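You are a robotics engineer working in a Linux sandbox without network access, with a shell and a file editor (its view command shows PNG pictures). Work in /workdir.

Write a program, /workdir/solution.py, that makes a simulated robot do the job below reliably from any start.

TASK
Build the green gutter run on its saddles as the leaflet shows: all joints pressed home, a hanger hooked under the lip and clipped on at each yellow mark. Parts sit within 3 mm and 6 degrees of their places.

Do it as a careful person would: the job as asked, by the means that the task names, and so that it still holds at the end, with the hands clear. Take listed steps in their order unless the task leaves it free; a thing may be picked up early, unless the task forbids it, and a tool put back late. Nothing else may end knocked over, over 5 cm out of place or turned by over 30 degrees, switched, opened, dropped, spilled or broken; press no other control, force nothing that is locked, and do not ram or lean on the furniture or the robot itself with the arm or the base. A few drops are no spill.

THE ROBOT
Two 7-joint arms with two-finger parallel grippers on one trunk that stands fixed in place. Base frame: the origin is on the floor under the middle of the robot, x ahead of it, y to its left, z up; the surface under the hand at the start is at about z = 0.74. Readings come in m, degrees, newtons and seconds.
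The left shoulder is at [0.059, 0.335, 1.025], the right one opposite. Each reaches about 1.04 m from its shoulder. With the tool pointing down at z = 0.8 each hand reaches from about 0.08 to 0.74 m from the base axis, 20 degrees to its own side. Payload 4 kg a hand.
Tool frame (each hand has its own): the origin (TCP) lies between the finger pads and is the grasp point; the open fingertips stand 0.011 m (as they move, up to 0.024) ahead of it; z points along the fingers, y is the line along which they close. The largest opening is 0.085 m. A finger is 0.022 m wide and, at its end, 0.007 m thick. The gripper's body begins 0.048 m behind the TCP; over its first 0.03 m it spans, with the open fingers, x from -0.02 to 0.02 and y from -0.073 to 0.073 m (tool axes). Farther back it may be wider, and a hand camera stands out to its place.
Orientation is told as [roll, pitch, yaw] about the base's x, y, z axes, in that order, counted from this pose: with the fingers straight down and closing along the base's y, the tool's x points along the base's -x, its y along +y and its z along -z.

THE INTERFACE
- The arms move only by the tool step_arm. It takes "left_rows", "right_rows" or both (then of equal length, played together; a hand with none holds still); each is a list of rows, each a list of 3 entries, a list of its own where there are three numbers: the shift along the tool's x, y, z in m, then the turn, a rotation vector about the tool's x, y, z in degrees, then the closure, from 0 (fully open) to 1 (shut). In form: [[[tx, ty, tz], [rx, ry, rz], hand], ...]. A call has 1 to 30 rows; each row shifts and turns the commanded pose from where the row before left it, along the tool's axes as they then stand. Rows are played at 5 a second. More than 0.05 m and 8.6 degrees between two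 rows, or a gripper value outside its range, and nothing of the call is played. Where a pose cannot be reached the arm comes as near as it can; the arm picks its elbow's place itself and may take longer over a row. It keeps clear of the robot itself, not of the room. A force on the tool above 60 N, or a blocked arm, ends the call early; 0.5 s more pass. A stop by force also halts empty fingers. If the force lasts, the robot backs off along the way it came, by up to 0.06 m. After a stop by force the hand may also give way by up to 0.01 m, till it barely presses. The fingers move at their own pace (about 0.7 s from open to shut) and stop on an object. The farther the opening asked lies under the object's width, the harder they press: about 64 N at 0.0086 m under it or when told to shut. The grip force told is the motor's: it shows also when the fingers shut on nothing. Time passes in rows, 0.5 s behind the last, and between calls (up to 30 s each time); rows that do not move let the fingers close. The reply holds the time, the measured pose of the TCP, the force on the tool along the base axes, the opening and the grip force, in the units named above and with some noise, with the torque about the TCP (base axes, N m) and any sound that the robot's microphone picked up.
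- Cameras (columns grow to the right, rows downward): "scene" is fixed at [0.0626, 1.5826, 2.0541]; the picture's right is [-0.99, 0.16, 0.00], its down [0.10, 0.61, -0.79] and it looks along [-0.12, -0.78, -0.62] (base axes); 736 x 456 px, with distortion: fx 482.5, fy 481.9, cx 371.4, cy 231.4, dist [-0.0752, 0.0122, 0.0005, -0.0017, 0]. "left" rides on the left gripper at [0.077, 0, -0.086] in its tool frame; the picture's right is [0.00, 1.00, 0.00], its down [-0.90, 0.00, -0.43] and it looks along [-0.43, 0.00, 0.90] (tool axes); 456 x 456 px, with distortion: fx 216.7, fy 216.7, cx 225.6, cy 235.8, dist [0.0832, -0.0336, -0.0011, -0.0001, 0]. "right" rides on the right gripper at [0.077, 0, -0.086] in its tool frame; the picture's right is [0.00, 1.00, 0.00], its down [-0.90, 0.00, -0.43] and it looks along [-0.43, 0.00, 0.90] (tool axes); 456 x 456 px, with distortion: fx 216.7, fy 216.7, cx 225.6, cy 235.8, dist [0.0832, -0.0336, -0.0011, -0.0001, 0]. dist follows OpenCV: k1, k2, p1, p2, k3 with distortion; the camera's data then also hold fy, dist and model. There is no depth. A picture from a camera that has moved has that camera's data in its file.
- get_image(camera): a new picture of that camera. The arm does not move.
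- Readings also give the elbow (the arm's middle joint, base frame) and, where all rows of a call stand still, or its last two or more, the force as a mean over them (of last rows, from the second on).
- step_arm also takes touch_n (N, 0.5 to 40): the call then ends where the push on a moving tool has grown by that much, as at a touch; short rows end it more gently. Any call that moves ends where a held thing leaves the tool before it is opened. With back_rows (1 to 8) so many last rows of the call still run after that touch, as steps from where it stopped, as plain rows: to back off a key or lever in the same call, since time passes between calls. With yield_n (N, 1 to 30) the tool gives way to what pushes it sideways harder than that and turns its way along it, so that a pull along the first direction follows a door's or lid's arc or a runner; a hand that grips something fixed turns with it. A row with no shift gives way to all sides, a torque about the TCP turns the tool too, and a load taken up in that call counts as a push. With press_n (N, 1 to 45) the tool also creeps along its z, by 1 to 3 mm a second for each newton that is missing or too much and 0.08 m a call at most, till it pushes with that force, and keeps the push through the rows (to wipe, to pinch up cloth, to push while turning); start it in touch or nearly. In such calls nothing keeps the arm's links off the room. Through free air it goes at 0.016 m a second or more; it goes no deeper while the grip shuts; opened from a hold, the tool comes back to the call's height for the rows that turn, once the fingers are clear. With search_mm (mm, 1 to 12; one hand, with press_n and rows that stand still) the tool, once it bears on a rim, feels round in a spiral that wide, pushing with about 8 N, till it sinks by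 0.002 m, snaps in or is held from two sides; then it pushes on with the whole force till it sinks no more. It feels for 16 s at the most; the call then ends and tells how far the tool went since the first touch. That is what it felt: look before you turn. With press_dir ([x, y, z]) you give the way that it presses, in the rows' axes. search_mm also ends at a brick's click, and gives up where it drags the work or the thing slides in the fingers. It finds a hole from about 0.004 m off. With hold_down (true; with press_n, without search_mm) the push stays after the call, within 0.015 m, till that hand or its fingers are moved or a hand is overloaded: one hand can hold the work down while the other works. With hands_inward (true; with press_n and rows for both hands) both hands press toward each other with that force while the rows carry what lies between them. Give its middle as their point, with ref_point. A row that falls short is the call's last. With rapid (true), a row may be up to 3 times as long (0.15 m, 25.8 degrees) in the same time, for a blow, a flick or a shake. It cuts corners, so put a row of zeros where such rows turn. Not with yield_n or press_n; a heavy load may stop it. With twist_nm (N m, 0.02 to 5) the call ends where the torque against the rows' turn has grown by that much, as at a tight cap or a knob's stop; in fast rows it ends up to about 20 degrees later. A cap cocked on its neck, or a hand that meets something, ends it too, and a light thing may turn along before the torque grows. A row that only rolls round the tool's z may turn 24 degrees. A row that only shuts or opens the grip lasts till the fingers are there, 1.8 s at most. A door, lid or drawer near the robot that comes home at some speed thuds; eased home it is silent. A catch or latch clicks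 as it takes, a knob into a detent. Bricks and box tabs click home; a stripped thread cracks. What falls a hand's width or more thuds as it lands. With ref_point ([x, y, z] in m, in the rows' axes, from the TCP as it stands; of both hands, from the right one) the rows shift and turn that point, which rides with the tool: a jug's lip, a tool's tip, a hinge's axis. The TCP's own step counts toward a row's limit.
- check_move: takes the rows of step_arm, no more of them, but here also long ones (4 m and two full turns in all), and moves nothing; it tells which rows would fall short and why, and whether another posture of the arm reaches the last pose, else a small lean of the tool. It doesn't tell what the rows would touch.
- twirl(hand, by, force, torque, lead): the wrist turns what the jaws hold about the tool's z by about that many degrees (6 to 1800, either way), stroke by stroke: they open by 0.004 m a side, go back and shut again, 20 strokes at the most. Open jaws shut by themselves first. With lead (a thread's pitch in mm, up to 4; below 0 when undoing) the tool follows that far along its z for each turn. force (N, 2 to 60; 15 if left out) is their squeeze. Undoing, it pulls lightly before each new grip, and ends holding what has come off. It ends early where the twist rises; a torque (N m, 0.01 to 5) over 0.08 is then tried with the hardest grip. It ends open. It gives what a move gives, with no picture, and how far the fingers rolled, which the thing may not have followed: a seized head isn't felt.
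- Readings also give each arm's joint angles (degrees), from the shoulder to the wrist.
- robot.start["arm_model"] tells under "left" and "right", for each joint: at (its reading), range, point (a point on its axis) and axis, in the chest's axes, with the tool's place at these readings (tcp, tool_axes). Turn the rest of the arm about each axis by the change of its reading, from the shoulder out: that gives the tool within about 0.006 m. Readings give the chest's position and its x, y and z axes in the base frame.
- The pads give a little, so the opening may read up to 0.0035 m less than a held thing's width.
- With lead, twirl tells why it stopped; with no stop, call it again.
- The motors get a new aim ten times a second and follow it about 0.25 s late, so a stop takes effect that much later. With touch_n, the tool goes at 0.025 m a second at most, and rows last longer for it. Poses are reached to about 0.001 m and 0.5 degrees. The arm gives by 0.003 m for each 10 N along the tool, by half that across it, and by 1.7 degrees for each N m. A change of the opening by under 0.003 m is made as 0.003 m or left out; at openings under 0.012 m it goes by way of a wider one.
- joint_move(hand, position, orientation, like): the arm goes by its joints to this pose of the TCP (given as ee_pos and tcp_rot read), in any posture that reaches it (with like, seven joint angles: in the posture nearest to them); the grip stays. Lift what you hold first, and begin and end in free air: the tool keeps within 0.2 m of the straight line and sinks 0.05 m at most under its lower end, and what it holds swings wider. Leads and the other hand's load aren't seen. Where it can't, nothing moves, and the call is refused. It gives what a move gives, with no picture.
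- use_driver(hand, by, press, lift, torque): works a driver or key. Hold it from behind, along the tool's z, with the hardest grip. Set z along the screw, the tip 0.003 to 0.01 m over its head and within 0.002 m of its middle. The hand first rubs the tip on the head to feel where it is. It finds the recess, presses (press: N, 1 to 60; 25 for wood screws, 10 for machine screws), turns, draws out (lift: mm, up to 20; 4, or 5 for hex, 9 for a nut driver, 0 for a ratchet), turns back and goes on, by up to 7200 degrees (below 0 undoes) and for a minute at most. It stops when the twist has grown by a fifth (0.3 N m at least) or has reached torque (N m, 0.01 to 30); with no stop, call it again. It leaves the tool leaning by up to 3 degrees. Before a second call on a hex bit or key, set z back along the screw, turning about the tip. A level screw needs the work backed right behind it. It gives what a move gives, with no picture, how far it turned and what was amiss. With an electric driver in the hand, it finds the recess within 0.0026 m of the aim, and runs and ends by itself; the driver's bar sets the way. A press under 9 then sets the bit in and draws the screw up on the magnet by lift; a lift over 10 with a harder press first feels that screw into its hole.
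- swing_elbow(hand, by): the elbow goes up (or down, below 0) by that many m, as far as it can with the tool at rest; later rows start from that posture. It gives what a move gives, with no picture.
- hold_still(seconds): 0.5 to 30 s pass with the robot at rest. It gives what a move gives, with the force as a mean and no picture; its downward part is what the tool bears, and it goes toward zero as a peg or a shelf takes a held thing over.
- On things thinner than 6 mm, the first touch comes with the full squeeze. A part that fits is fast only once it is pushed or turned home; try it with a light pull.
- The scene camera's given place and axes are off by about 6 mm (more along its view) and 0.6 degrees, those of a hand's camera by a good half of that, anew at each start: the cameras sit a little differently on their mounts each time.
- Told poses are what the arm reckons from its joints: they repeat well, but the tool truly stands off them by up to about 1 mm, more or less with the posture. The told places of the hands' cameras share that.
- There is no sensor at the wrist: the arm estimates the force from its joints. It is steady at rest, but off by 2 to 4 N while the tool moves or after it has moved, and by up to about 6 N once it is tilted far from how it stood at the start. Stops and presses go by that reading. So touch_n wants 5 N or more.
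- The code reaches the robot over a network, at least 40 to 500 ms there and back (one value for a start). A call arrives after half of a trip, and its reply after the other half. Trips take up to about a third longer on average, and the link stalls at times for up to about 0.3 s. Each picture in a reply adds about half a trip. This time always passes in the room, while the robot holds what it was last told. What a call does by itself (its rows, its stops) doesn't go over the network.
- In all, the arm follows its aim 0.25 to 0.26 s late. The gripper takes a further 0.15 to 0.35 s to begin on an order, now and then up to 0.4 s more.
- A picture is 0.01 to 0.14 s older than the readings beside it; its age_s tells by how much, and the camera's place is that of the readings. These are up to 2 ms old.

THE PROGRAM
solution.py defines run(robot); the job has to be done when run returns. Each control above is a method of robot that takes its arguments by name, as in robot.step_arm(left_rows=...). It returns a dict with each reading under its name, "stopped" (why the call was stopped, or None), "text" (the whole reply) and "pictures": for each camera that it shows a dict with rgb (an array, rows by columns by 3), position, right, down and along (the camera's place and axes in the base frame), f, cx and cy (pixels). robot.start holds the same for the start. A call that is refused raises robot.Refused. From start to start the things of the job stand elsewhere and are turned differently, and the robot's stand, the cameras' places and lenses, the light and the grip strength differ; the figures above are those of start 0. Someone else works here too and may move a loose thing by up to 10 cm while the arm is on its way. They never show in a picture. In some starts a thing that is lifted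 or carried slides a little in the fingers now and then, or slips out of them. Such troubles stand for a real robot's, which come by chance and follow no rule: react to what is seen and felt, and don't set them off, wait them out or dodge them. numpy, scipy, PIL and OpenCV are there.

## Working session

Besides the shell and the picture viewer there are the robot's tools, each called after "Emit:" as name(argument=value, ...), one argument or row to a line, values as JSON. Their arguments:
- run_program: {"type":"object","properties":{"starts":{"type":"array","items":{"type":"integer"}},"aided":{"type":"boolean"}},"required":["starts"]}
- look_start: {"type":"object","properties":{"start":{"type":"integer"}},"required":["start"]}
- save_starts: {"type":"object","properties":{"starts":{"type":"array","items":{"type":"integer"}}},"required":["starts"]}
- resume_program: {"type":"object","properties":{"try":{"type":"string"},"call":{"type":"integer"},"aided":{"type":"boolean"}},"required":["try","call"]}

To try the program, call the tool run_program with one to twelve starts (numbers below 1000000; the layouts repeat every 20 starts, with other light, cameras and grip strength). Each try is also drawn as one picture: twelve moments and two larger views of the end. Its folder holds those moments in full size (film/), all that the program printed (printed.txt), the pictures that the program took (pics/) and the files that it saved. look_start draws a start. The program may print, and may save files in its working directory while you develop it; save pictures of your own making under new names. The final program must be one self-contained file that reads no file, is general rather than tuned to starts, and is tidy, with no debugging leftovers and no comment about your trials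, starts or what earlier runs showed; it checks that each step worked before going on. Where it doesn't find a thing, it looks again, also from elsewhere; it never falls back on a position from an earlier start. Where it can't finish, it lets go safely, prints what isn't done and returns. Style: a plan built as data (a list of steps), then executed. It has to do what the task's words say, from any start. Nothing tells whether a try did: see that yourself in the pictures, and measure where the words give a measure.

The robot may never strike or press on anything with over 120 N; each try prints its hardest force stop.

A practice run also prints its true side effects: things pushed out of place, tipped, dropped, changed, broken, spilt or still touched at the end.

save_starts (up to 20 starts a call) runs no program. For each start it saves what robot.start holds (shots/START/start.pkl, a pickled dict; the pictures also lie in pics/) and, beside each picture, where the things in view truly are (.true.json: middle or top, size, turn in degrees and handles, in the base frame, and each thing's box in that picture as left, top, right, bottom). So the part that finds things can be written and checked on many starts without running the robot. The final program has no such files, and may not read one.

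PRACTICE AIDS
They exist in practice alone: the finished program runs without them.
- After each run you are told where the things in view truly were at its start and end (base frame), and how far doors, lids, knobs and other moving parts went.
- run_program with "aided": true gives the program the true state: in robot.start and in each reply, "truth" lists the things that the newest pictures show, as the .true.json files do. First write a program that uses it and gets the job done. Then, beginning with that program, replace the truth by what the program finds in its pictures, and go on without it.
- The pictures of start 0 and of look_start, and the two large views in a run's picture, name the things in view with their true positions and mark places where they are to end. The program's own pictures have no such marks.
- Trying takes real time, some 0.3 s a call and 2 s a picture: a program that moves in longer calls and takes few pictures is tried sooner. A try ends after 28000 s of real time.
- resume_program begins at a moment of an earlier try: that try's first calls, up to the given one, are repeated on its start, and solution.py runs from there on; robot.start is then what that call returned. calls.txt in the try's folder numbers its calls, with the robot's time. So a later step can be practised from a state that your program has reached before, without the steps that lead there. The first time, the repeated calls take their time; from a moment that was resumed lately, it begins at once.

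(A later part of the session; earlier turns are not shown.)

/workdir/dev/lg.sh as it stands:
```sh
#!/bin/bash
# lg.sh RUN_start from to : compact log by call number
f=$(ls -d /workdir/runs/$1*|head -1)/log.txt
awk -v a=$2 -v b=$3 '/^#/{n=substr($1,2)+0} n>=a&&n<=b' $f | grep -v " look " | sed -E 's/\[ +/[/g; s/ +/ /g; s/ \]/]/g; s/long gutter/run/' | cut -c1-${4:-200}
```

```bash
cd /workdir && dev/lg.sh 076_start301 139 229 200 | cut -c1-150 | awk 'NR<24 || NR>52'
```

```text
 fit 0.74 n1119 run [0.2 1. 44.1] [-0. -0. 0.1] moved[-0.2 0.6 -0.] err[0.2 1. -0.9] y-90.0 t0
 best 0.04 n538 [0.02, 0.04, 0.02, 0.03, 0.02, 0.03, 0.02, 0.03] joiner [-22.2 -229.2 10.4] [-0. -0. -80.7] err[-23.2 -68.2 -0.6] y-1.0 t90
 best 0.40 n366 [0.4, 0.07, 0.13, 0.09, 0.1, 0.04, 0.06, 0.11, 0.07] joiner [0. -158.8 9.7] [-0.2 0.2 -0.4] moved[22.2 70.4 -0.7] err[-1. 2.2 -1.3] y-
--- free_up ['joiner'] real 380
--- relay ['joiner'] real 380
#140 can_pass right False [65.8 -179.8 13.5 14.8 0.1 89.5] [-97.7 -290.4 14.4 15. 0.1 90.3]
#141 can_pass right False [65.8 -179.8 13.5 14.8 0.1 269.5] [-97.7 -290.4 14.4 15. 0.1 270.3]
#142 can_pass right False [65.8 -181.8 21.2 14.8 0.1 89.5] [-97.7 -292.5 22.2 15. 0.1 90.3]
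#143 can_pass right False [65.8 -181.8 21.2 14.8 0.1 269.5] [-97.7 -292.5 22.2 15. 0.1 270.3]
#144 can_pass right False [65.9 -179.1 33.8 14.8 0.1 89.5] [-97.7 -289.9 34.7 15. 0.1 90.3]
#145 can_pass right False [65.9 -179.1 33.8 14.8 0.1 269.5] [-97.7 -289.9 34.7 15. 0.1 270.3]
#146 can_pass right False [65.8 -183.6 28. 14.8 0.1 89.5] [-97.7 -294.3 28.9 15. 0.1 90.3]
#147 can_pass right False [65.8 -183.6 28. 14.8 0.1 269.5] [-97.7 -294.3 28.9 15. 0.1 270.3]
#148 can_pass right False [65.9 -180.4 38.6 14.8 0.1 89.5] [-97.7 -291.2 39.6 15. 0.1 90.3]
#149 can_pass right False [65.9 -180.4 38.6 14.8 0.1 269.5] [-97.7 -291.2 39.6 15. 0.1 270.3]
#150 can_pass right False [65.8 -185.1 33.8 14.8 0.1 89.5] [-97.7 -295.9 34.7 15. 0.1 90.3]
#151 can_pass right False [65.8 -185.1 33.8 14.8 0.1 269.5] [-97.7 -295.9 34.7 15. 0.1 270.3]
#152 can_pass right False [65.8 -186.4 38.7 14.8 0.1 89.5] [-97.7 -297.2 39.6 15. 0.1 90.3]
#153 can_pass right False [65.8 -186.4 38.7 14.8 0.1 269.5] [-97.7 -297.2 39.6 15. 0.1 270.3]
#154 can_pass right False [65.8 -179.8 13.5 14.8 0.1 269.5] [-148.2 -337.5 14.4 7.6 -13. 210.3]
#155 can_pass right False [65.8 -181.8 21.2 14.8 0.1 269.5] [-150. -338.5 22.2 7.6 -13. 210.3]
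#156 can_pass right False [65.9 -179.1 33.8 14.8 0.1 269.5] [-147.7 -337.2 34.7 7.6 -13. 210.3]
#157 can_pass right False [65.8 -183.6 28. 14.8 0.1 269.5] [-151.6 -339.5 28.9 7.6 -13. 210.3]
 best 0.53 n689 [0.24, 0.51, 0.09, 0.52, 0.09, 0.53] joiner [-160.2 -268.1 10.4] [0. -0. -2.3] err[-0.2 0.9 -0.6] y-2.0 t90
#189 [395] R[-226.6 -279.1 106.3][-0. 0. 267.6] F[-1 0 1] w85.2 d0.8 
 fit 0.68 n156 joiner [-159.9 -268.5 10.4] [0. 0. -2.] moved[0.3 -0.3 -0.] err[0.1 0.5 -0.6] y-2.0 t90
#191 [397] R[-226.4 -279.1 106.6][-0. -0.1 267.6] F[-2 0 1] w17.7 d0.4 
#192 [398] R[-225.9 -279.7 104.][-0. 0. 268.1] F[-2 0 1] w17.7 d0.2 
#193 [401] R[-225.2 -279.8 61.5][-0. 0. 268.1] F[-1 0 1] w17.7 d0.7 
#194 [402] R[-225.1 -279.8 61.8][-0. -0.2 268.1] F[-1 0 1] w2.0 d0.7 
#196 [407] L[6.4 188.7 118.7][0.2 0.1 89.9] F[2 0 0] w85.2 d1.1 
 fit 0.01 n146 run [0.2 1. 44.1] [-0. -0. 0.1] moved[0. 0. -0.] err[-49.8 -8. -5.9] y-122.0 t15
#198 [410] L[7.2 189.4 24.7][-0.3 -0.2 89.9] F[3 0 1] w85.2 d0.5 
#199 [412] L[7.6 188.8 -5.3][-0.3 -0.1 89.9] F[3 -1 1] w85.2 d0.7 
#200 [416] R[-65.2 -211.7 91.7][-0.2 0.2 270.1] F[0 1 0] w2.0 d0.3 
 follow 0.91 [-0.4 0. -0.] joiner [-0. -198.2 40.4] [-0.2 0.2 0.1] err[-0. -0.2 -0.6] y0.0 t90
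 fit 0.02 n68 run [0.2 0.7 44.1] [-0. -0. 0.1] moved[0. -0.2 0.] err[-47.8 -6.3 -5.9] y-126.0 t18
#202 [418] R[-65.2 -211.8 92.1][-0.1 -0.2 270.1] F[0 1 0] w2.0 d1.0 
#203 [419] R[-65.4 -211.5 90.3][0.4 0. 270.1] F[-1 0 0] w2.0 d0.9 
#204 [421] L[7.4 176.6 -5.5][-0.3 -0.1 89.9] F[1 1 0] w85.2 d0.5 
#205 [424] R[-65.7 -173.4 90.7][0.3 0.1 270.1] F[0 -1 0] w2.0 d0.6 
#206 [427] L[7.6 132.9 -5.6][-0.3 -0.1 89.9] F[-1 1 -1] w85.2 d0.4 R[-66. -216.5 90.3][0.4 0. 270.1] F[1 2 -1] w2.0 d1.1 
#207 [428] R[-65.6 -216.7 94.7][0.4 0. 270.1] F[0 0 -1] w2.0 d1.1 
--- squeeze ['joiner'] real 514
#208 [429] L[7.4 130.2 -5.4][-0.3 -0.1 89.9] F[0 2 -1] w85.2 d0.3 R[-65.4 -214.4 95.2][0.4 0. 270.1] F[1 0 -1] w2.0 d0.9 
#209 [431] L[7.8 126.1 -5.4][-0.3 -0.1 89.9] F[0 2 -2] w85.2 d0.7 R[-66.1 -211.5 94.6][0.3 0.1 270.1] F[0 -1 0] w2.0 d1.3 
#210 [432] L[7.9 122.3 -5.6][-0.3 -0.2 89.9] F[0 2 0] w85.2 d0.7 R[-65.4 -207.2 95.][0.3 0.1 270.1] F[0 0 0] w2.0 d0.9 
#211 [434] L[7.3 120.6 -5.6][-0.2 -0.1 90.2] F[-2 4 0] w85.2 d2.4 R[-66. -203.1 94.7][0.3 0.1 270.1] F[0 -2 -1] w2.0 d1.3 
#212 [435] L[7.4 120.6 -4.7][-0.3 -0.1 90.] F[-1 3 -1] w85.2 d0.9 R[-66.4 -202.3 94.3][0.4 0. 270.1] F[1 -1 -1] w2.0 d1.0 
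#213 [437] R[-65.7 -202.4 98.2][0.3 0. 270.1] F[0 -1 -1] w2.0 d1.3 
--- squeeze ['joiner'] real 530
#214 [438] L[7.4 120.6 -4.6][-0.2 -0.1 90.] F[-2 4 0] w85.2 d1.7 R[-66.3 -201.5 99.1][0.4 0. 270.1] F[0 0 -1] w2.0 d0.5 
#215 [440] L[7.4 120.3 -4.6][-0.1 -0.1 90.4] F[-3 8 0] w85.2 d4.3 R[-66.5 -198.7 98.8][0.3 0.1 270.1] F[-1 -1 -1] w2.0 d0.7 
#216 [441] L[7.2 119.9 -4.7][0.1 -0.1 90.8] F[-3 12 0] w85.2 d7.3 R[-66.6 -194.4 98.9][0.3 0. 270.1] F[0 -1 0] w2.0 d0.9 
#217 [443] L[7.1 119.4 -4.8][0.2 -0.3 91.5] F[-3 15 0] w85.2 d10.5 R[-66.3 -190.5 98.3][0.3 0.1 270.1] F[0 -1 -1] w2.0 d1.1 
#218 [444] L[7. 119. -4.9][0.3 -0.3 91.9] F[-2 19 0] w85.2 d14.1 R[-66.2 -185.8 99.1][0.3 0.1 270.1] F[-1 -1 -1] w2.0 d1.2 
#219 [446] L[8.5 109.5 -4.8][0.1 -0.3 91.3] F[0 12 -1] w85.2 d8.7 R[-66.2 -182.4 99.][0.7 0. 270.2] F[-1 0 -1] w2.0 d0.6 
#220 [447] L[8.6 109.7 -4.8][0.1 -0.3 91.] F[-3 2 -1] w85.2 d0.2 R[-67.2 -181.6 98.4][0.7 0. 270.2] F[-1 0 -1] w2.0 d1.4 
#221 [449] R[-66.5 -181.7 102.9][0.7 0. 270.2] F[0 2 -2] w2.0 d1.0 
--- squeeze ['joiner'] real 557
#222 [450] L[8.6 109.7 -4.9][0.2 -0.3 91.] F[-3 5 -1] w85.2 d2.0 R[-66.6 -179.3 102.6][0.7 0.1 270.2] F[0 0 -1] w2.0 d1.0 
#223 [452] L[8.6 109.5 -4.9][0.3 -0.3 91.3] F[-3 7 -1] w85.2 d4.8 R[-66.8 -175.4 103.2][1.2 -0.1 270.2] F[0 0 0] w2.0 d0.9 
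#224 [453] L[8.2 108.7 -4.9][0.3 -0.4 92.1] F[-3 12 -1] w85.7 d8.0 R[-66.7 -171.6 103.][1.1 0.1 270.3] F[-1 -1 0] w2.0 d0.8 
#225 [455] L[8.2 108.4 -4.8][0.4 -0.3 92.4] F[-4 15 -2] w85.2 d11.3 R[-66.3 -167.5 103.3][1. 0.1 270.2] F[-1 -1 -1] w2.0 d0.6 
#226 [456] L[8.1 107.8 -4.9][0.5 -0.3 92.9] F[-3 19 -2] w85.7 d14.7 R[-66.7 -163.4 103.3][1.1 0.1 270.2] F[0 -2 -1] w2.0 d0.8 
#227 [458] L[9.8 102.5 -4.8][0.5 -0.5 93.] F[-1 18 0] w85.2 d13.4 R[-65.8 -163.2 102.8][0. 0.1 269.6] F[-1 -5 0] w2.0 d3.3 
#228 [459] L[9.9 102.8 -4.8][0.3 -0.5 92.7] F[-3 2 -2] w85.2 d0.3 R[-66.1 -163.5 102.3][0.2 -0.1 269.4] F[-1 -2 -1] w2.0 d0.7 
!!! put_joiner Trouble the joiner does not snap
--- recover [] real 584
#229 [461] L[10.1 102.1 66.5][0.3 -0.7 93.] F[1 1 -1] w85.2 d1.6 
```

```bash
cd /workdir && ls && ls src dev && wc -l src/*.py && cp -r src dev/src_076 && cat build.sh
```

```text
__pycache__
build.sh
dev
pics
runs
shots
solution.py
src
start0
tab.py
tab.txt
tab2.py
dev:
base.py
c1.py
core.py
crop.py
dbg.py
e1.py
e10.py
e11.py
e12.py
e13.py
e14.py
e15.py
e16.py
e17.py
e18.py
e19.py
e2.py
e20.py
e21.py
e22.py
e23.py
e24.py
e25.py
e26.py
e27.py
e28.py
e29.py
e3.py
e30.py
e31.py
e32.py
e33.py
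e4.py
e5.py
e6.py
e7.py
e8.py
e9.py
ed.py
fix7.pkl
force.py
hang.py
hooks.py
lg.sh
lib.py
m1.py
m2.py
m3.py
mkres.sh
mont.py
moves.py
off.py
opt.py
plane.py
reseek.py
resurvey.py
snaps.py
src_049
src_052
src_055
src_058
src_062
sum.sh
sv.py
t1.py
t2.py
t3.py
t4.py
t5.py
t6.py
t7.py
t8.py
t9.py
tl.py
vis.py
woods.py
x1.py

src:
a_base.py
b_shapes.py
c_camera.py
d_fit.py
e_search.py
f_robot.py
g_parts.py
h_bench.py
i_hands.py
j_steps.py
   89 src/a_base.py
  160 src/b_shapes.py
  141 src/c_camera.py
  235 src/d_fit.py
   88 src/e_search.py
  210 src/f_robot.py
  103 src/g_parts.py
  262 src/h_bench.py
  259 src/i_hands.py
  438 src/j_steps.py
 1985 total
#!/bin/bash
cd /workdir
if [ "$1" = final ]; then cat src/[a-y]_*.py | grep -v "# DEV" > solution.py
else (cat src/[a-y]_*.py; echo "STEPS_LOGGED='survey find_board read_marks centre_run take seek squeeze press_down relay recover put_down free_up hold inspect set_down'.split()"; cat dev/hooks.py; [ -n "$1" ] && cat $1) > solution.py; fi
python3 -m py_compile solution.py
```

```bash
cd /workdir && cat src/a_base.py src/f_robot.py
```

```text
"""Builds the green gutter run on its saddles.

Lengths are in mm, angles in degrees and forces in N. A pose is a 4 x 4 matrix. The gutter's
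parts share one frame: x across the run toward the back wall, y along it, z up from its floor.
"""
from contextlib import suppress
from dataclasses import dataclass
from functools import cache
from typing import Callable

import cv2
import numpy as np
from scipy.linalg import eigh
from scipy.ndimage import label
from scipy.optimize import least_squares, minimize
from scipy.spatial import cKDTree
from scipy.spatial.transform import Rotation as Rot


class Trouble(Exception):
    """Something did not go as planned."""


# ---------------------------------------------------------------- geometry

def vec(*values):
    return np.array(values, float)


def unit(v):
    return v / np.maximum(np.linalg.norm(v, axis=-1, keepdims=True), 1e-9)


def pose(place=(0, 0, 0), rotation=np.eye(3)):
    T = np.eye(4)
    T[:3, :3], T[:3, 3] = rotation, place
    return T


def at(x=0.0, y=0.0, z=0.0):
    return pose((x, y, z))


def turn(axis, degrees):
    return pose(rotation=Rot.from_euler(axis, degrees, degrees=True).as_matrix())


def screw(six):
    """The pose of a shift and a rotation vector (radians)."""
    return pose(six[:3], Rot.from_rotvec(six[3:]).as_matrix())


def unscrew(T):
    return np.r_[T[:3, 3], Rot.from_matrix(T[:3, :3]).as_rotvec()]


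def inv(T):
    return np.linalg.inv(T)


def apply(T, points):
    return np.asarray(points, float) @ T[:3, :3].T + T[:3, 3]


def apart(A, B):
    """Distance and angle between two poses."""
    six = unscrew(inv(A) @ B)
    return np.linalg.norm(six[:3]), np.degrees(np.linalg.norm(six[3:]))


def down(yaw):
    """The tool with its fingers down. Its camera is on the +x side at 180, on the +y side at 270."""
    return turn("z", yaw) @ turn("y", 180)


def stance(T):
    """A tool pose as place, lean and yaw: straight lines in these keep the wrist away from its stop."""
    lean = unit(np.cross((0, 0, -1), T[:3, 2])) * np.arccos(np.clip(-T[2, 2], -1, 1))
    side = Rot.from_rotvec(-lean).apply(T[:3, 1])
    return np.r_[T[:3, 3], np.degrees(lean[:2]), np.degrees(np.arctan2(-side[0], side[1])) % 360]


def lean_of(T):
    return np.degrees(np.arccos(np.clip(-T[2, 2], -1, 1)))


def from_stance(s):
    return screw(np.r_[s[:3], np.radians(s[3:5]), 0]) @ down(s[5])


# ---------------------------------------------------------------- the robot

OPEN = 85.0
EYE = vec(77, 0, -86)  # a hand's camera in its tool frame


class Relief:
    """The height of the tallest thing at each place."""

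    def __init__(self, things, margin=0):
        points = np.concatenate([apply(thing.T, thing.shape.cloud) for thing in things])
        self.low = points[:, :2].min(axis=0) - 40
        cells = ((points[:, :2] - self.low) / 2).astype(int)
        heights = np.full(cells.max(axis=0) + 20, points[:, 2].min(), np.float32)
        np.maximum.at(heights, tuple(cells.T), points[:, 2])
        self.heights = cv2.dilate(heights, np.ones((3 + margin // 2 * 2,) * 2))

    def room(self, points):
        """How far these points could sink before one of them touches."""
        cells = ((points[:, :2] - self.low) / 2).astype(int).clip(0, np.array(self.heights.shape) - 1)
        return np.min(points[:, 2] - self.heights[tuple(cells.T)])


class Room:
    """How near points come to a set of things."""

    def __init__(self, things):
        self.tree = cKDTree(np.concatenate([apply(thing.T, thing.shape.cloud) for thing in things]))

    def touches(self, points, margin):
        """The number of points that are within the margin of something."""
        return int(np.isfinite(self.tree.query(points, distance_upper_bound=margin)[0]).sum())


class Arm:
    """One arm: what it reads, what it was last told and what it holds."""

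    def __init__(self, rig, side):
        self.rig, self.side, self.camera = rig, side, Camera()
        self.sign = 1 if side == "left" else -1
        self.aim, self.closure, self.zero = self.T, 0.0, np.zeros(3)
        self.trail = []  # the poses it has passed since it was last in free air
        self.load = self.grip = self.likeness = None  # the part in the hand, how it was gripped, and how it looked
        self.held = None  # that part's pose in the tool frame

    @property
    def other(self):
        return self.rig.right if self is self.rig.left else self.rig.left

    def read(self, name):
        return np.array(self.rig.now[f"{self.side}_{name}"], float)

    @property
    def T(self):
        return pose(1000 * self.read("ee_pos"), Rot.from_euler("xyz", self.read("tcp_rot"), degrees=True).as_matrix()) @ down(0)

    @property
    def width(self):
        return float(1000 * self.read("gripper_width"))

    @property
    def hand(self):
        return Thing("hand", hand_shape(round(self.width)), self.T)

    @property
    def bulk(self):
        """Points all over the hand and what it holds, in the tool frame."""
        points = hand_shape(round(self.width)).cloud
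        return np.r_[points, apply(self.held, self.load.shape.cloud)] if self.load else points

    @property
    def force(self):
        return self.read("wrist_force") - self.zero

    @property
    def twisted(self):
        """Whether the arm has drifted far from its working posture."""
        return abs(self.read("joint angles")[2]) > 100 or self.read("joint angles")[5] < 10

    def lose(self):
        part, self.load = self.load, None
        part.lose()
        return Trouble(f"the {part.name} has slipped out of the hand")

    def tare(self):
        if np.linalg.norm(self.read("wrist_force")) > 14:
            raise Trouble(f"the {self.side} hand bears on something")
        self.zero = self.read("wrist_force")

    def stretch(self, T):
        """The distance from the shoulder to the wrist with the tool at this pose."""
        return np.linalg.norm(apply(T, (0, 0, -309.5)) - (59, self.sign * 335, 1025))

    def reaches(self, T):
        return 265 < self.stretch(T) < 708 and 55 < stance(T)[5] < 305

    def can_pass(self, *way):
        """Asks the robot whether the arm could go through these poses."""
        corners = [stance(T) for T in (self.aim, *way)]
        poses = [from_stance(s) for a, b in zip(corners, corners[1:]) for s in np.linspace(a, b, 6)[1:]]
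        rows = [self.row(A, B) for A, B in zip([self.aim, *poses], poses)]
        try:
            return "every row is in reach" in self.rig.robot.check_move(**{f"{self.side}_rows": rows})["text"]
        except self.rig.robot.Refused:
            return False

    def track(self, way, speed, spin, pause):
        """One pose for each row of a way through these poses."""
        last, poses = stance(self.aim), []
        for goal in map(stance, way):
            step = goal - last
            swing = np.linalg.norm(step[3:5]) + abs(step[5])
            rows = int(np.ceil(5 * max(np.linalg.norm(step[:3]) / speed, swing / spin, 0.1)))
            poses += [from_stance(last + step * min(k / rows, 1)) for k in range(1, rows + pause + 1)]
            last = goal
        return poses

    def row(self, A, B):
        six = unscrew(inv(A) @ B)
        return [(six[:3] / 1000).tolist(), np.degrees(six[3:]).tolist(), self.closure]

    def row_to(self, T):
        last, self.aim = self.aim, T
        return self.row(last, T)

    def go(self, *way, **how):
        return self.rig.go({self: way}, **how)

    def settle(self, T, **how):
        """Goes to a pose in free air and makes up for what the arm falls short by."""
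        self.go(T, **how)
        self.aim = self.T
        if apart(self.T, T)[0] > 0.6:
            self.go(T, speed=30)

    def creep(self, T, **how):
        """Goes on to a pose and makes up for how far the hand has strayed along y."""
        self.aim = at(y=np.clip(self.T[1, 3] - self.aim[1, 3], -1, 1)) @ self.aim
        return self.go(T, **how)

    def feel_for_gap(self):
        """Presses down lightly and feels round till what the hand holds sinks in."""
        rows = {f"{self.side}_rows": [self.row(self.T, self.T)] * 30}
        self.rig.call("step_arm", **rows, press_n=8, press_dir=(-self.T[2, :3]).tolist(), search_mm=6)
        self.aim = self.T

    def retrace(self):
        """Goes back into free air the way it came."""
        gaps = [sum(apart(self.T, T)) for T in self.trail]
        way = [self.T]
        for T in reversed(self.trail[:int(np.argmin(gaps)) or 1] if gaps else []):
            if sum(apart(way[-1], T)) > 2.5:
                way.append(T)
        self.go(*way, speed=50, spin=15, may_stop=True)
        self.aim, self.trail = self.T, []

    def jaws(self, width):
        closure = float(np.clip(1 - width / OPEN, 0, 1))
        if closure != self.closure:
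            self.closure = closure
            self.go(self.aim, pause=0)


class Rig:
    """Both arms, their cameras and the microphone."""

    def __init__(self, robot):
        self.robot, self.now = robot, robot.start
        self.snaps = self.pops = 0  # how often a joint has been heard to go home, and to come apart
        self.arms = self.left, self.right = Arm(self, "left"), Arm(self, "right")
        self.first_views = [View(robot.start["pictures"][arm.side], arm.camera, [arm.hand]) for arm in self.arms]

    def call(self, control, **arguments):
        self.now = getattr(self.robot, control)(**arguments)
        heard = "".join(line for line in self.now["text"].splitlines() if line.startswith("heard:"))
        self.snaps, self.pops = self.snaps + heard.count("snap"), self.pops + heard.count("pop")
        for arm in self.arms:
            if arm.load:
                arm.load.T = arm.T @ arm.held
        return self.now["stopped"]

    def go(self, ways, speed=200.0, spin=40.0, pause=1, may_stop=False, **how):
        """Takes one arm or both along their ways; returns why that was stopped, if it may be."""
        tracks = {arm: arm.track(way, speed, spin, pause) for arm, way in ways.items()}
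        length, pops = max(map(len, tracks.values())), self.pops
        for arm, way in ways.items():
            arm.trail += [arm.T, *way[:-1]]
        for first in range(0, length, 30):
            rows = {f"{arm.side}_rows": [arm.row_to(track[min(k, len(track) - 1)]) for k in range(first, min(first + 30, length))]
                    for arm, track in tracks.items()}
            stopped = self.call("step_arm", **rows, **how)
            if self.pops > pops:
                raise Trouble("a joint has come apart")
            if stopped:
                for arm in tracks:
                    arm.aim = arm.T
                    if arm.load and "left the tool" in stopped and f"{arm.side} hand" in stopped:
                        raise arm.lose()
                if may_stop:
                    return stopped
                if "left the tool" not in stopped:
                    raise Trouble(f"a move was stopped: {stopped}")
                return self.go({arm: way[-1:] for arm, way in ways.items()}, speed, spin, pause, **how)
        return None

    def look(self, arm):
        picture = self.robot.get_image(camera=arm.side)["pictures"][arm.side]
        return View(picture, arm.camera, [a.hand for a in self.arms])
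```

```bash
cd /workdir && cat src/j_steps.py
```

```text
# ---------------------------------------------------------------- the steps

SIDE = 15.0  # from the TCP to the flat side of the open gripper
SADDLE = -238.0  # the near face of the short gutter's first saddle
HARDEST = 54  # the most that a joint is pressed with
ATTEMPTS = 5  # at each step
HOOKING = [(-30, 110, 30), (-36, 64, 30), (-47, 63.5, 30), (-52, 65, 30), (-56.5, 67, 22), (-59, 67.5, 15), (-58, 67.5, 8),
           (-55, 67, 4), (-54, 67, 0)]  # the way of a hanger's heel: x, z and tilt


def hanger_place(y, x, z, tilt):
    """A hanger whose heel, the foot of its hook, is at this place, with its back end raised by the tilt."""
    return at(x, y, z) @ turn("y", -tilt) @ at(58.5, 0, -6)


class Job(Handling):

    # ---- pressing

    def along(self, arm, by):
        """The arm's aim, shifted along the run."""
        return at(*(by * self.long.T[:3, 1])) @ arm.aim

    def end_post(self, arm, yaw, end, gap):
        """Where the side of an open gripper stands square before an end of the run."""
        return self.long.T @ at(8, end + arm.sign * (SIDE + gap), -5) @ down(yaw)

    def stand_by(self, arm, yaw, end):
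        arm.jaws(OPEN)
        self.travel(arm, at(z=125) @ self.end_post(arm, yaw, end, 13))
        self.track_run([self.rig.look(arm)])
        post = self.end_post(arm, yaw, end, 13)
        arm.go(at(z=125) @ post, at(z=30) @ post, speed=100)
        if arm.go(post, touch_n=14, may_stop=True):
            raise Trouble("something is in the way at the gutter's end")
        arm.tare()
        self.posted.append(arm)

    def hold(self, arm, grips):
        """Takes hold of the run with the first of these grips that the hand can reach."""
        room = Room(self.things)
        grip = next((grip for grip in grips if arm.reaches(at(z=60) @ self.long.T @ grip.tool)
                     and self.fits(room, self.long.T @ grip.tool, grip, 14)), None)
        if grip is None:
            raise Trouble(f"the {arm.side} hand finds no hold on the run")
        arm.jaws(OPEN)
        self.travel(arm, self.above(self.long.T @ grip.tool))
        self.track_run([self.rig.look(arm)])
        arm.jaws(grip.opening)
        arm.settle(self.long.T @ grip.tool @ at(z=-48), speed=80)
        if arm.go(self.long.T @ grip.tool, touch_n=14, may_stop=True):
            raise Trouble("the fingers met something at the run")
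        arm.jaws(0)
        arm.tare()
        self.posted.append(arm)

    def squeeze(self, part, share=1.0, square=(), most=HARDEST):
        """Both hands press toward each other, harder and harder, until a part snaps home. Returns whether it did.

        With a share under 1, the right hand takes only that much of the push and a saddle the rest.
        The hands that are to stay square work against the tilt that the push gives them."""
        arms, attitudes = self.rig.arms, {arm: arm.aim[:3, :3] for arm in square}
        span = self.left.T[1, 3] - self.right.T[1, 3]
        try:
            for want in range(5, most + 1, 4):
                if self.rig.snaps or self.left.T[1, 3] - self.right.T[1, 3] < span - 22:
                    break
                pushes = vec(*(arm.sign * arm.force @ self.long.T[:3, 1] for arm in arms))
                steps = (0.7 * (want * vec(1, share) - (pushes if share < 1 else pushes.mean()))).clip(-3, 4)
                # An arm that lags far behind its aim soon counts as blocked, so the last push is a brief one.
                last = most == HARDEST and (want > most - 4 or max(apart(arm.T, arm.aim)[0] for arm in arms) > 32)
                if last:
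                    steps = max(most - pushes[0], 8) * vec(1, share ** 0.5)
                goals = {arm: self.along(arm, -arm.sign * step) for arm, step in zip(arms, steps.clip(None, 20))}
                for arm, attitude in attitudes.items():
                    goals[arm] = goals[arm] @ screw(0.7 * unscrew(pose(rotation=arm.T[:3, :3].T @ attitude)))
                if self.rig.go({arm: [T] for arm, T in goals.items()}, speed=100 if last else 15, pause=2, may_stop=True) or last:
                    break
        finally:
            if self.rig.snaps:
                self.join(part)
            self.rig.go({arm: [arm.T] for arm in self.rig.arms}, speed=40, pause=2, may_stop=True)
        return part in self.run

    def press_home(self, arm, part, **how):
        """Lifts a sleeve that has come in low till it bears the gutter's end, which sets its height, and presses it on."""
        for _ in range(3):
            arm.go(at(z=4.5) @ arm.aim, speed=10)
            if self.squeeze(part, **how):
                return
        raise Trouble(f"the {part.name} does not snap")

    def press_down(self, arm, most, step=4.0):
        """Presses straight down until a snap or this force."""
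        for _ in range(int(45 / step)):
            if self.rig.snaps or arm.force[2] > most or arm.creep(at(z=-step) @ arm.aim, speed=25, may_stop=True):
                break
        arm.go(arm.T, speed=40, may_stop=True)
        return self.rig.snaps > 0

    def join(self, part):
        """Counts a part as fixed to the run."""
        part.T = self.long.T @ part.seat
        self.run.append(part)
        self.rig.snaps = 0
        for arm in self.rig.arms:
            arm.load, arm.trail = None, []

    def lies_at(self, part, place, within):
        if part.T is None:
            self.seek(part)
        return part.shape.gap(part.T, self.long.T @ place) < within

    # ---- the leaflet's steps

    def put_joiner(self, joiner):
        """The joiner is held by its lip, and a saddle backs its floor against the other hand's push."""
        left, right = self.rig.arms
        self.take([joiner], [right], [joiner.seat])
        self.stand_by(left, 90, LONG)
        self.bring(right, at(0, -38, -2) @ joiner.seat)
        left.go(self.end_post(left, 90, LONG, 0), speed=20)
        self.slide_on(right, at(z=-2) @ joiner.seat)
        slide = SADDLE + JOINER + 4 - (inv(self.board.T) @ self.long.T @ joiner.seat)[1, 3]
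        self.rig.go({arm: [self.along(arm, slide)] for arm in self.rig.arms}, speed=30, pause=2)
        self.press_home(right, joiner, share=0.53)
        # The press leaves a strain in the grip that can spring the joint; it is let out while the joint is kept shut.
        left.go(self.along(left, -7), speed=15)
        right.jaws(18)
        right.jaws(0)
        left.go(left.T, speed=40)
        self.place_run(self.board.T @ self.home)
        self.rig.go({left: [self.end_post(left, 90, LONG, 16)], right: [self.tool_for(right, joiner.seat)]}, speed=30)
        right.settle(self.tool_for(right, joiner.seat))
        self.let_go(right)
        self.raise_hands()

    def slide_on(self, arm, place):
        """Slides the held part along the run into its place, against the other hand.

        Where its rim catches, it is drawn back and tried a little to one side."""
        clear, goal = arm.aim, self.tool_for(arm, place)
        for x, z in ((0, 0), (2, 0), (-2, 0), (0, 2), (2, 2), (-2, 2), (0, -2)):
            aside = at(*self.long.T[:3, :3] @ (x, 0, z))
            arm.go(*([aside @ clear] if x or z else []), aside @ goal, speed=20, pause=2)
            if sum(hand.sign * (hand.T[1, 3] - hand.aim[1, 3]) for hand in self.rig.arms) < 7:  # else both are held apart
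                if x or z:
                    arm.go(goal, speed=10)
                return
            arm.go(aside @ clear, speed=30)
        raise Trouble(f"the {arm.load.name} catches on the way in")

    def put_short(self, short):
        left, right = self.rig.arms
        if not self.lies_at(short, at(y=-4) @ short.seat, 6):
            self.take([short], [right], [short.seat])
            self.stand_by(left, 90, LONG)
            astray = inv(self.board.T @ self.home) @ self.long.T
            saddled = inv(astray) @ at(y=astray[1, 3] - 38) @ short.seat
            self.bring(right, at(z=16) @ saddled)
            right.go(self.tool_for(right, at(z=1.5) @ saddled), touch_n=8, may_stop=True)
            if not self.lies_at(short, saddled, 5):
                raise Trouble("the short gutter does not sink into its saddles")
            right.go(self.tool_for(right, at(0, -36, 1) @ short.seat), speed=20)
            left.go(self.end_post(left, 90, LONG, 0), speed=20)
            self.slide_on(right, at(0, -2, 0.5) @ short.seat)
            self.let_go(right)
            self.withdraw(right)
        else:
            self.stand_by(left, 90, LONG)
            left.go(self.end_post(left, 90, LONG, 0), speed=20)
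        end = (inv(self.long.T) @ short.T)[1, 3] - SHORT
        self.stand_by(right, 270, end)
        right.go(self.end_post(right, 270, end, 0), speed=20)
        if not self.squeeze(short):
            raise Trouble("the short gutter does not snap")
        self.rig.go({arm: [self.along(arm, arm.sign * 10)] for arm in self.rig.arms}, speed=30)
        self.raise_hands()

    def read_marks(self):
        for lean, y in ((-35, 0), (-25, 0), (-35, -160), (-35, 160)):
            arm = self.left if y > 0 else self.right
            self.travel(arm, self.viewpoint(arm, apply(self.long.T, (40, y - 257 * (y == 0), 0)), (0, lean, 180), 220))
            views = [self.rig.look(arm)]
            self.track_run(views)
            for gutter in (self.long, self.named("short gutter")):
                for mark in yellow_marks(gutter, views, self.without(gutter)):
                    mark += (inv(self.long.T) @ gutter.T)[1, 3]
                    if all(abs(mark - known) > 20 for known in self.marks):
                        self.marks = sorted([*self.marks, mark])
            if len(self.marks) == 3:
                return
        raise Trouble("the three yellow marks are not found")

    def put_hanger(self, number):
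        y = self.marks[number]
        way = [hanger_place(y, *point) for point in HOOKING]
        hangers = [part for part in self.loose if part.name == "hanger"]
        arm = self.take([part for part in hangers if part.last_seen is not None][:1] or hangers, self.rig.arms, [way[0], way[-1]])
        hanger = arm.load
        hanger.seat = hanger_place(y, -55, 67.5, 0)
        self.bring(arm, way[0])
        arm.go(self.tool_for(arm, way[1]), speed=60)
        self.aim_at(arm, way[1])
        arm.go(*(self.tool_for(arm, place) for place in way[2:4]), speed=20, pause=0)
        self.sight(arm)
        arm.go(*(self.tool_for(arm, place) for place in way[3:6]), speed=20, spin=10, pause=0)
        self.sight(arm)
        if np.linalg.norm(arm.force) > 12:
            raise Trouble("the hanger's hook does not go under the lip")
        for place in way[5:]:
            arm.creep(self.tool_for(arm, place), speed=20, spin=10)
        self.press_down(arm, 30, 5)
        self.sight(arm)
        if not self.lies_at(hanger, hanger.seat, 5):
            raise Trouble("the hanger does not clip on")
        self.let_go(arm)
        self.join(hanger)
        self.withdraw(arm)

    def lower_into(self, arm, heights):
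        """Lowers the held part, by sight, through these heights over its seat and on till it is borne."""
        part = arm.load
        self.travel(arm, self.tool_for(arm, at(z=heights[0]) @ part.seat))
        for height in heights[1:]:
            self.aim_at(arm, at(z=height) @ part.seat)
        arm.go(self.tool_for(arm, part.seat), touch_n=9, may_stop=True)
        arm.go(arm.T, speed=20)
        if not self.lies_at(part, part.seat, 13):
            raise Trouble(f"the {part.name} does not go in")

    def put_outlet(self, outlet):
        if not self.lies_at(outlet, outlet.seat, 8):
            arm = self.take([outlet], self.rig.arms, [outlet.seat])
            self.lower_into(arm, (125, 90, 36))
            self.let_go(arm, 66)
            outlet.T = self.long.T @ outlet.seat
            arm.go(outlet.T @ at(z=70) @ down(180), speed=60)
        else:
            arm = min(self.rig.arms, key=lambda arm: arm.stretch(outlet.T @ down(180)))
            self.travel(arm, outlet.T @ at(z=150) @ down(180))
        arm.jaws(44)
        arm.go(outlet.T @ at(z=65) @ down(180), speed=60)
        arm.tare()
        arm.go(outlet.T @ at(z=33 + fingertip(44)) @ down(180), speed=25)
        if not self.press_down(arm, HARDEST):
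            outlet.lose()
            raise Trouble("the outlet does not snap")
        self.join(outlet)
        self.withdraw(arm, 100)

    def put_strainer(self, strainer):
        if not self.lies_at(strainer, strainer.seat, 4):
            arm = self.take([strainer], self.rig.arms, [strainer.seat])
            self.lower_into(arm, (115, 70, 28))
            self.let_go(arm, 68)
            self.withdraw(arm)
            agree = fit([strainer], [self.rig.look(arm)], self.things, vec(2, 2, 5, 4, 4, 0.1))
            if agree < SEEN or not self.lies_at(strainer, strainer.seat, 5):
                strainer.lose()
                raise Trouble("the strainer is not seen in the outlet")
        self.join(strainer)

    def carry_cap(self, arm):
        """Takes a cap to the run's end so low that, should it slip, it stands on the board before it leaves the pads."""
        cap = arm.load
        place = at(0, arm.sign * 45, -2) @ cap.seat
        for _ in range(4):
            stand, way = arm.aim, self.way(arm, self.tool_for(arm, place))
            if arm.go(*way, touch_n=9, may_stop=True):
                arm.go(way[0], speed=30)
            else:
                self.sight_across(arm)
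                if cap.shape.gap(arm.held, inv(arm.grip.tool)) < 10:
                    arm.trail = []
                    return
                stand = self.long.T @ at(z=cap.slot[2, 3] + 2) @ place @ arm.grip.tool
            arm.go(at(z=-2) @ stand, touch_n=7, may_stop=True)
            self.let_go(arm, 13)
            arm.settle(stand, speed=30)
            self.grasp(cap, arm, arm.grip, stand)
        raise Trouble(f"the {cap.name} keeps sliding in the fingers")

    def put_cap(self, cap):
        arm, other = self.rig.arms if cap.name == "left cap" else self.rig.arms[::-1]
        self.take([cap], [arm], [cap.seat])
        self.carry_cap(arm)
        if arm is self.left:
            end = self.named("short gutter").seat[1, 3] - SHORT
            self.stand_by(other, 90, end)
            other.go(self.end_post(other, 90, end, 0), speed=20)
        else:
            self.hold(other, cap_grips(self.named("left cap")))
        arm.settle(self.tool_for(arm, at(0, arm.sign * 22, -2) @ cap.seat), speed=40, spin=10)
        arm.tare()
        self.slide_on(arm, at(0, arm.sign * 1.5, -2) @ cap.seat)
        low = arm.T[2, 3]
        self.press_home(arm, cap, square=[arm], most=45)
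        arm.go(at(z=low + 3 - arm.T[2, 3]) @ arm.aim, speed=10)
        self.let_go(arm, 15)
        if arm is self.left:
            other.go(self.along(other, -10), speed=30)
        else:
            other.jaws(15)
        self.raise_hands()

    def carry_run(self, goal):
        """Both hands, which hold the run, take it to a pose in step with each other."""
        start, six = self.long.T, unscrew(inv(self.long.T) @ goal)
        shares = np.linspace(0, 1, int(self.long.shape.gap(start, goal) / 3) + 2)[1:]
        self.rig.go({arm: [start @ screw(share * six) @ inv(start) @ arm.aim for share in shares] for arm in self.rig.arms}, pause=0)
        self.place_run(goal)

    def centre_run(self, within=1.5):
        """Sets the run back where the long gutter lay at first, with a hand on the back wall near each end."""
        for leeway in (0, 0.5, 1, 1.5):
            self.inspect()
            home = self.board.T @ self.home
            if max(part.shape.gap(part.T, home @ inv(self.long.T) @ part.T) for part in self.run) < within + leeway:
                return
            far = (-310, -225) if self.named("short gutter") in self.run else ()
            for arm, ys in (self.left, (70, 0, -30) if far else (140, 70, 0)), (self.right, far or (-95,)):
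                cap = self.named(f"{arm.side} cap")
                self.hold(arm, wall_grips(ys) + (cap_grips(cap) if cap in self.run else []))
            goals = {arm: home @ inv(self.long.T) @ arm.T for arm in self.rig.arms}
            x, _, z = (inv(home) @ self.long.T)[:3, 3]
            if abs(z) > 1 or abs(x) > 6:  # it has to go over the saddles' cheeks
                for T in at(z=max(8, 16 - z)) @ self.long.T, at(z=14) @ home, at(z=3) @ home:
                    self.carry_run(T)
            for _ in range(5):
                for arm in goals:
                    arm.aim = arm.T
                self.rig.go({arm: [T] for arm, T in goals.items()}, speed=15, spin=10, pause=2)
                if max(apart(arm.T, T)[0] for arm, T in goals.items()) < 0.7:
                    break
            self.place_run(home)
            for arm in goals:
                arm.jaws(18)
            for arm in goals:
                self.withdraw(arm)
                arm.jaws(OPEN)
            self.posted = []
        raise Trouble("the run does not come to lie in its place")

    def stand_clear(self):
        """Backs both hands out and lays down what they hold."""
        for arm in sorted(self.rig.arms, key=lambda arm: bool(arm.load)):
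            if arm.load:
                arm.retrace()
            elif arm.trail:
                arm.aim = arm.T
                arm.jaws(max(arm.width, 18))
                self.withdraw(arm)
        if self.home is not None:
            self.raise_hands()
        for arm in self.rig.arms:
            if arm.load:
                self.put_down(arm)
            arm.jaws(OPEN)

    def count_losses(self):
        """After a joint has come apart: finds the part that has to be put on again."""
        views = self.inspect()
        ends = [part for part in self.run[1:] if part.slot is not None]
        gone = [cap for cap in ends if fit([cap], views, self.things, vec(1, 1, 1, 1, 1, 1)) < SEEN]
        for part in gone or [part for part in self.run if part.name in ("joiner", "short gutter")][-1:]:
            self.run.remove(part)
            part.lose()
        self.rig.snaps = self.rig.pops = 0

    def recover(self):
        """Makes ready for another attempt: the hands empty, the run on its saddles."""
        self.stand_clear()
        if self.rig.pops:
            self.count_losses()
        if self.home is not None:
            self.centre_run(6)


@dataclass
class Step:
    what: str
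    action: Callable
    part: str = None  # the part that it puts on the run
    number: int = None  # which hanger
    failures: int = 0
    finished: bool = False

    def done(self, job):
        if self.part is None:
            return self.finished
        return sum(part.name == self.part for part in job.run) > (self.number or 0)

    def carry_out(self, job):
        arguments = [] if self.part is None else [job.named(self.part) if self.number is None else self.number]
        self.action(job, *arguments)
        self.finished = True


def plan():
    return [Step("find the board and the parts", Job.survey),
            Step("press the joiner onto the long gutter", Job.put_joiner, "joiner"),
            Step("press the short gutter into the joiner", Job.put_short, "short gutter"),
            Step("find the yellow marks", Job.read_marks),
            *(Step(f"hook and clip on hanger {number + 1}", Job.put_hanger, "hanger", number) for number in range(3)),
            Step("press the outlet into its hole", Job.put_outlet, "outlet"),
            Step("set the strainer into the outlet", Job.put_strainer, "strainer"),
            Step("press on the left cap", Job.put_cap, "left cap"),
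            Step("press on the right cap", Job.put_cap, "right cap"),
            Step("set the run in its place on the saddles", Job.centre_run)]


def execute(job, steps):
    """Carries out the steps in their order; after a trouble it goes on with the first one that is not done."""
    troubled, refused = False, job.rig.robot.Refused
    while todo := [step for step in steps if not step.done(job)]:
        step = todo[0]
        if step.failures == ATTEMPTS:
            with suppress(Trouble, refused):
                job.stand_clear()
            print("not done:", "; ".join(step.what for step in todo))
            return
        try:
            if troubled:
                job.recover()
            else:
                step.carry_out(job)
            troubled = False
        except (Trouble, refused) as trouble:
            print(f"{step.what}: {trouble}")
            troubled = True
            step.failures += 1
    print("the gutter run is built")


def run(robot):
    execute(Job(robot), plan())
```

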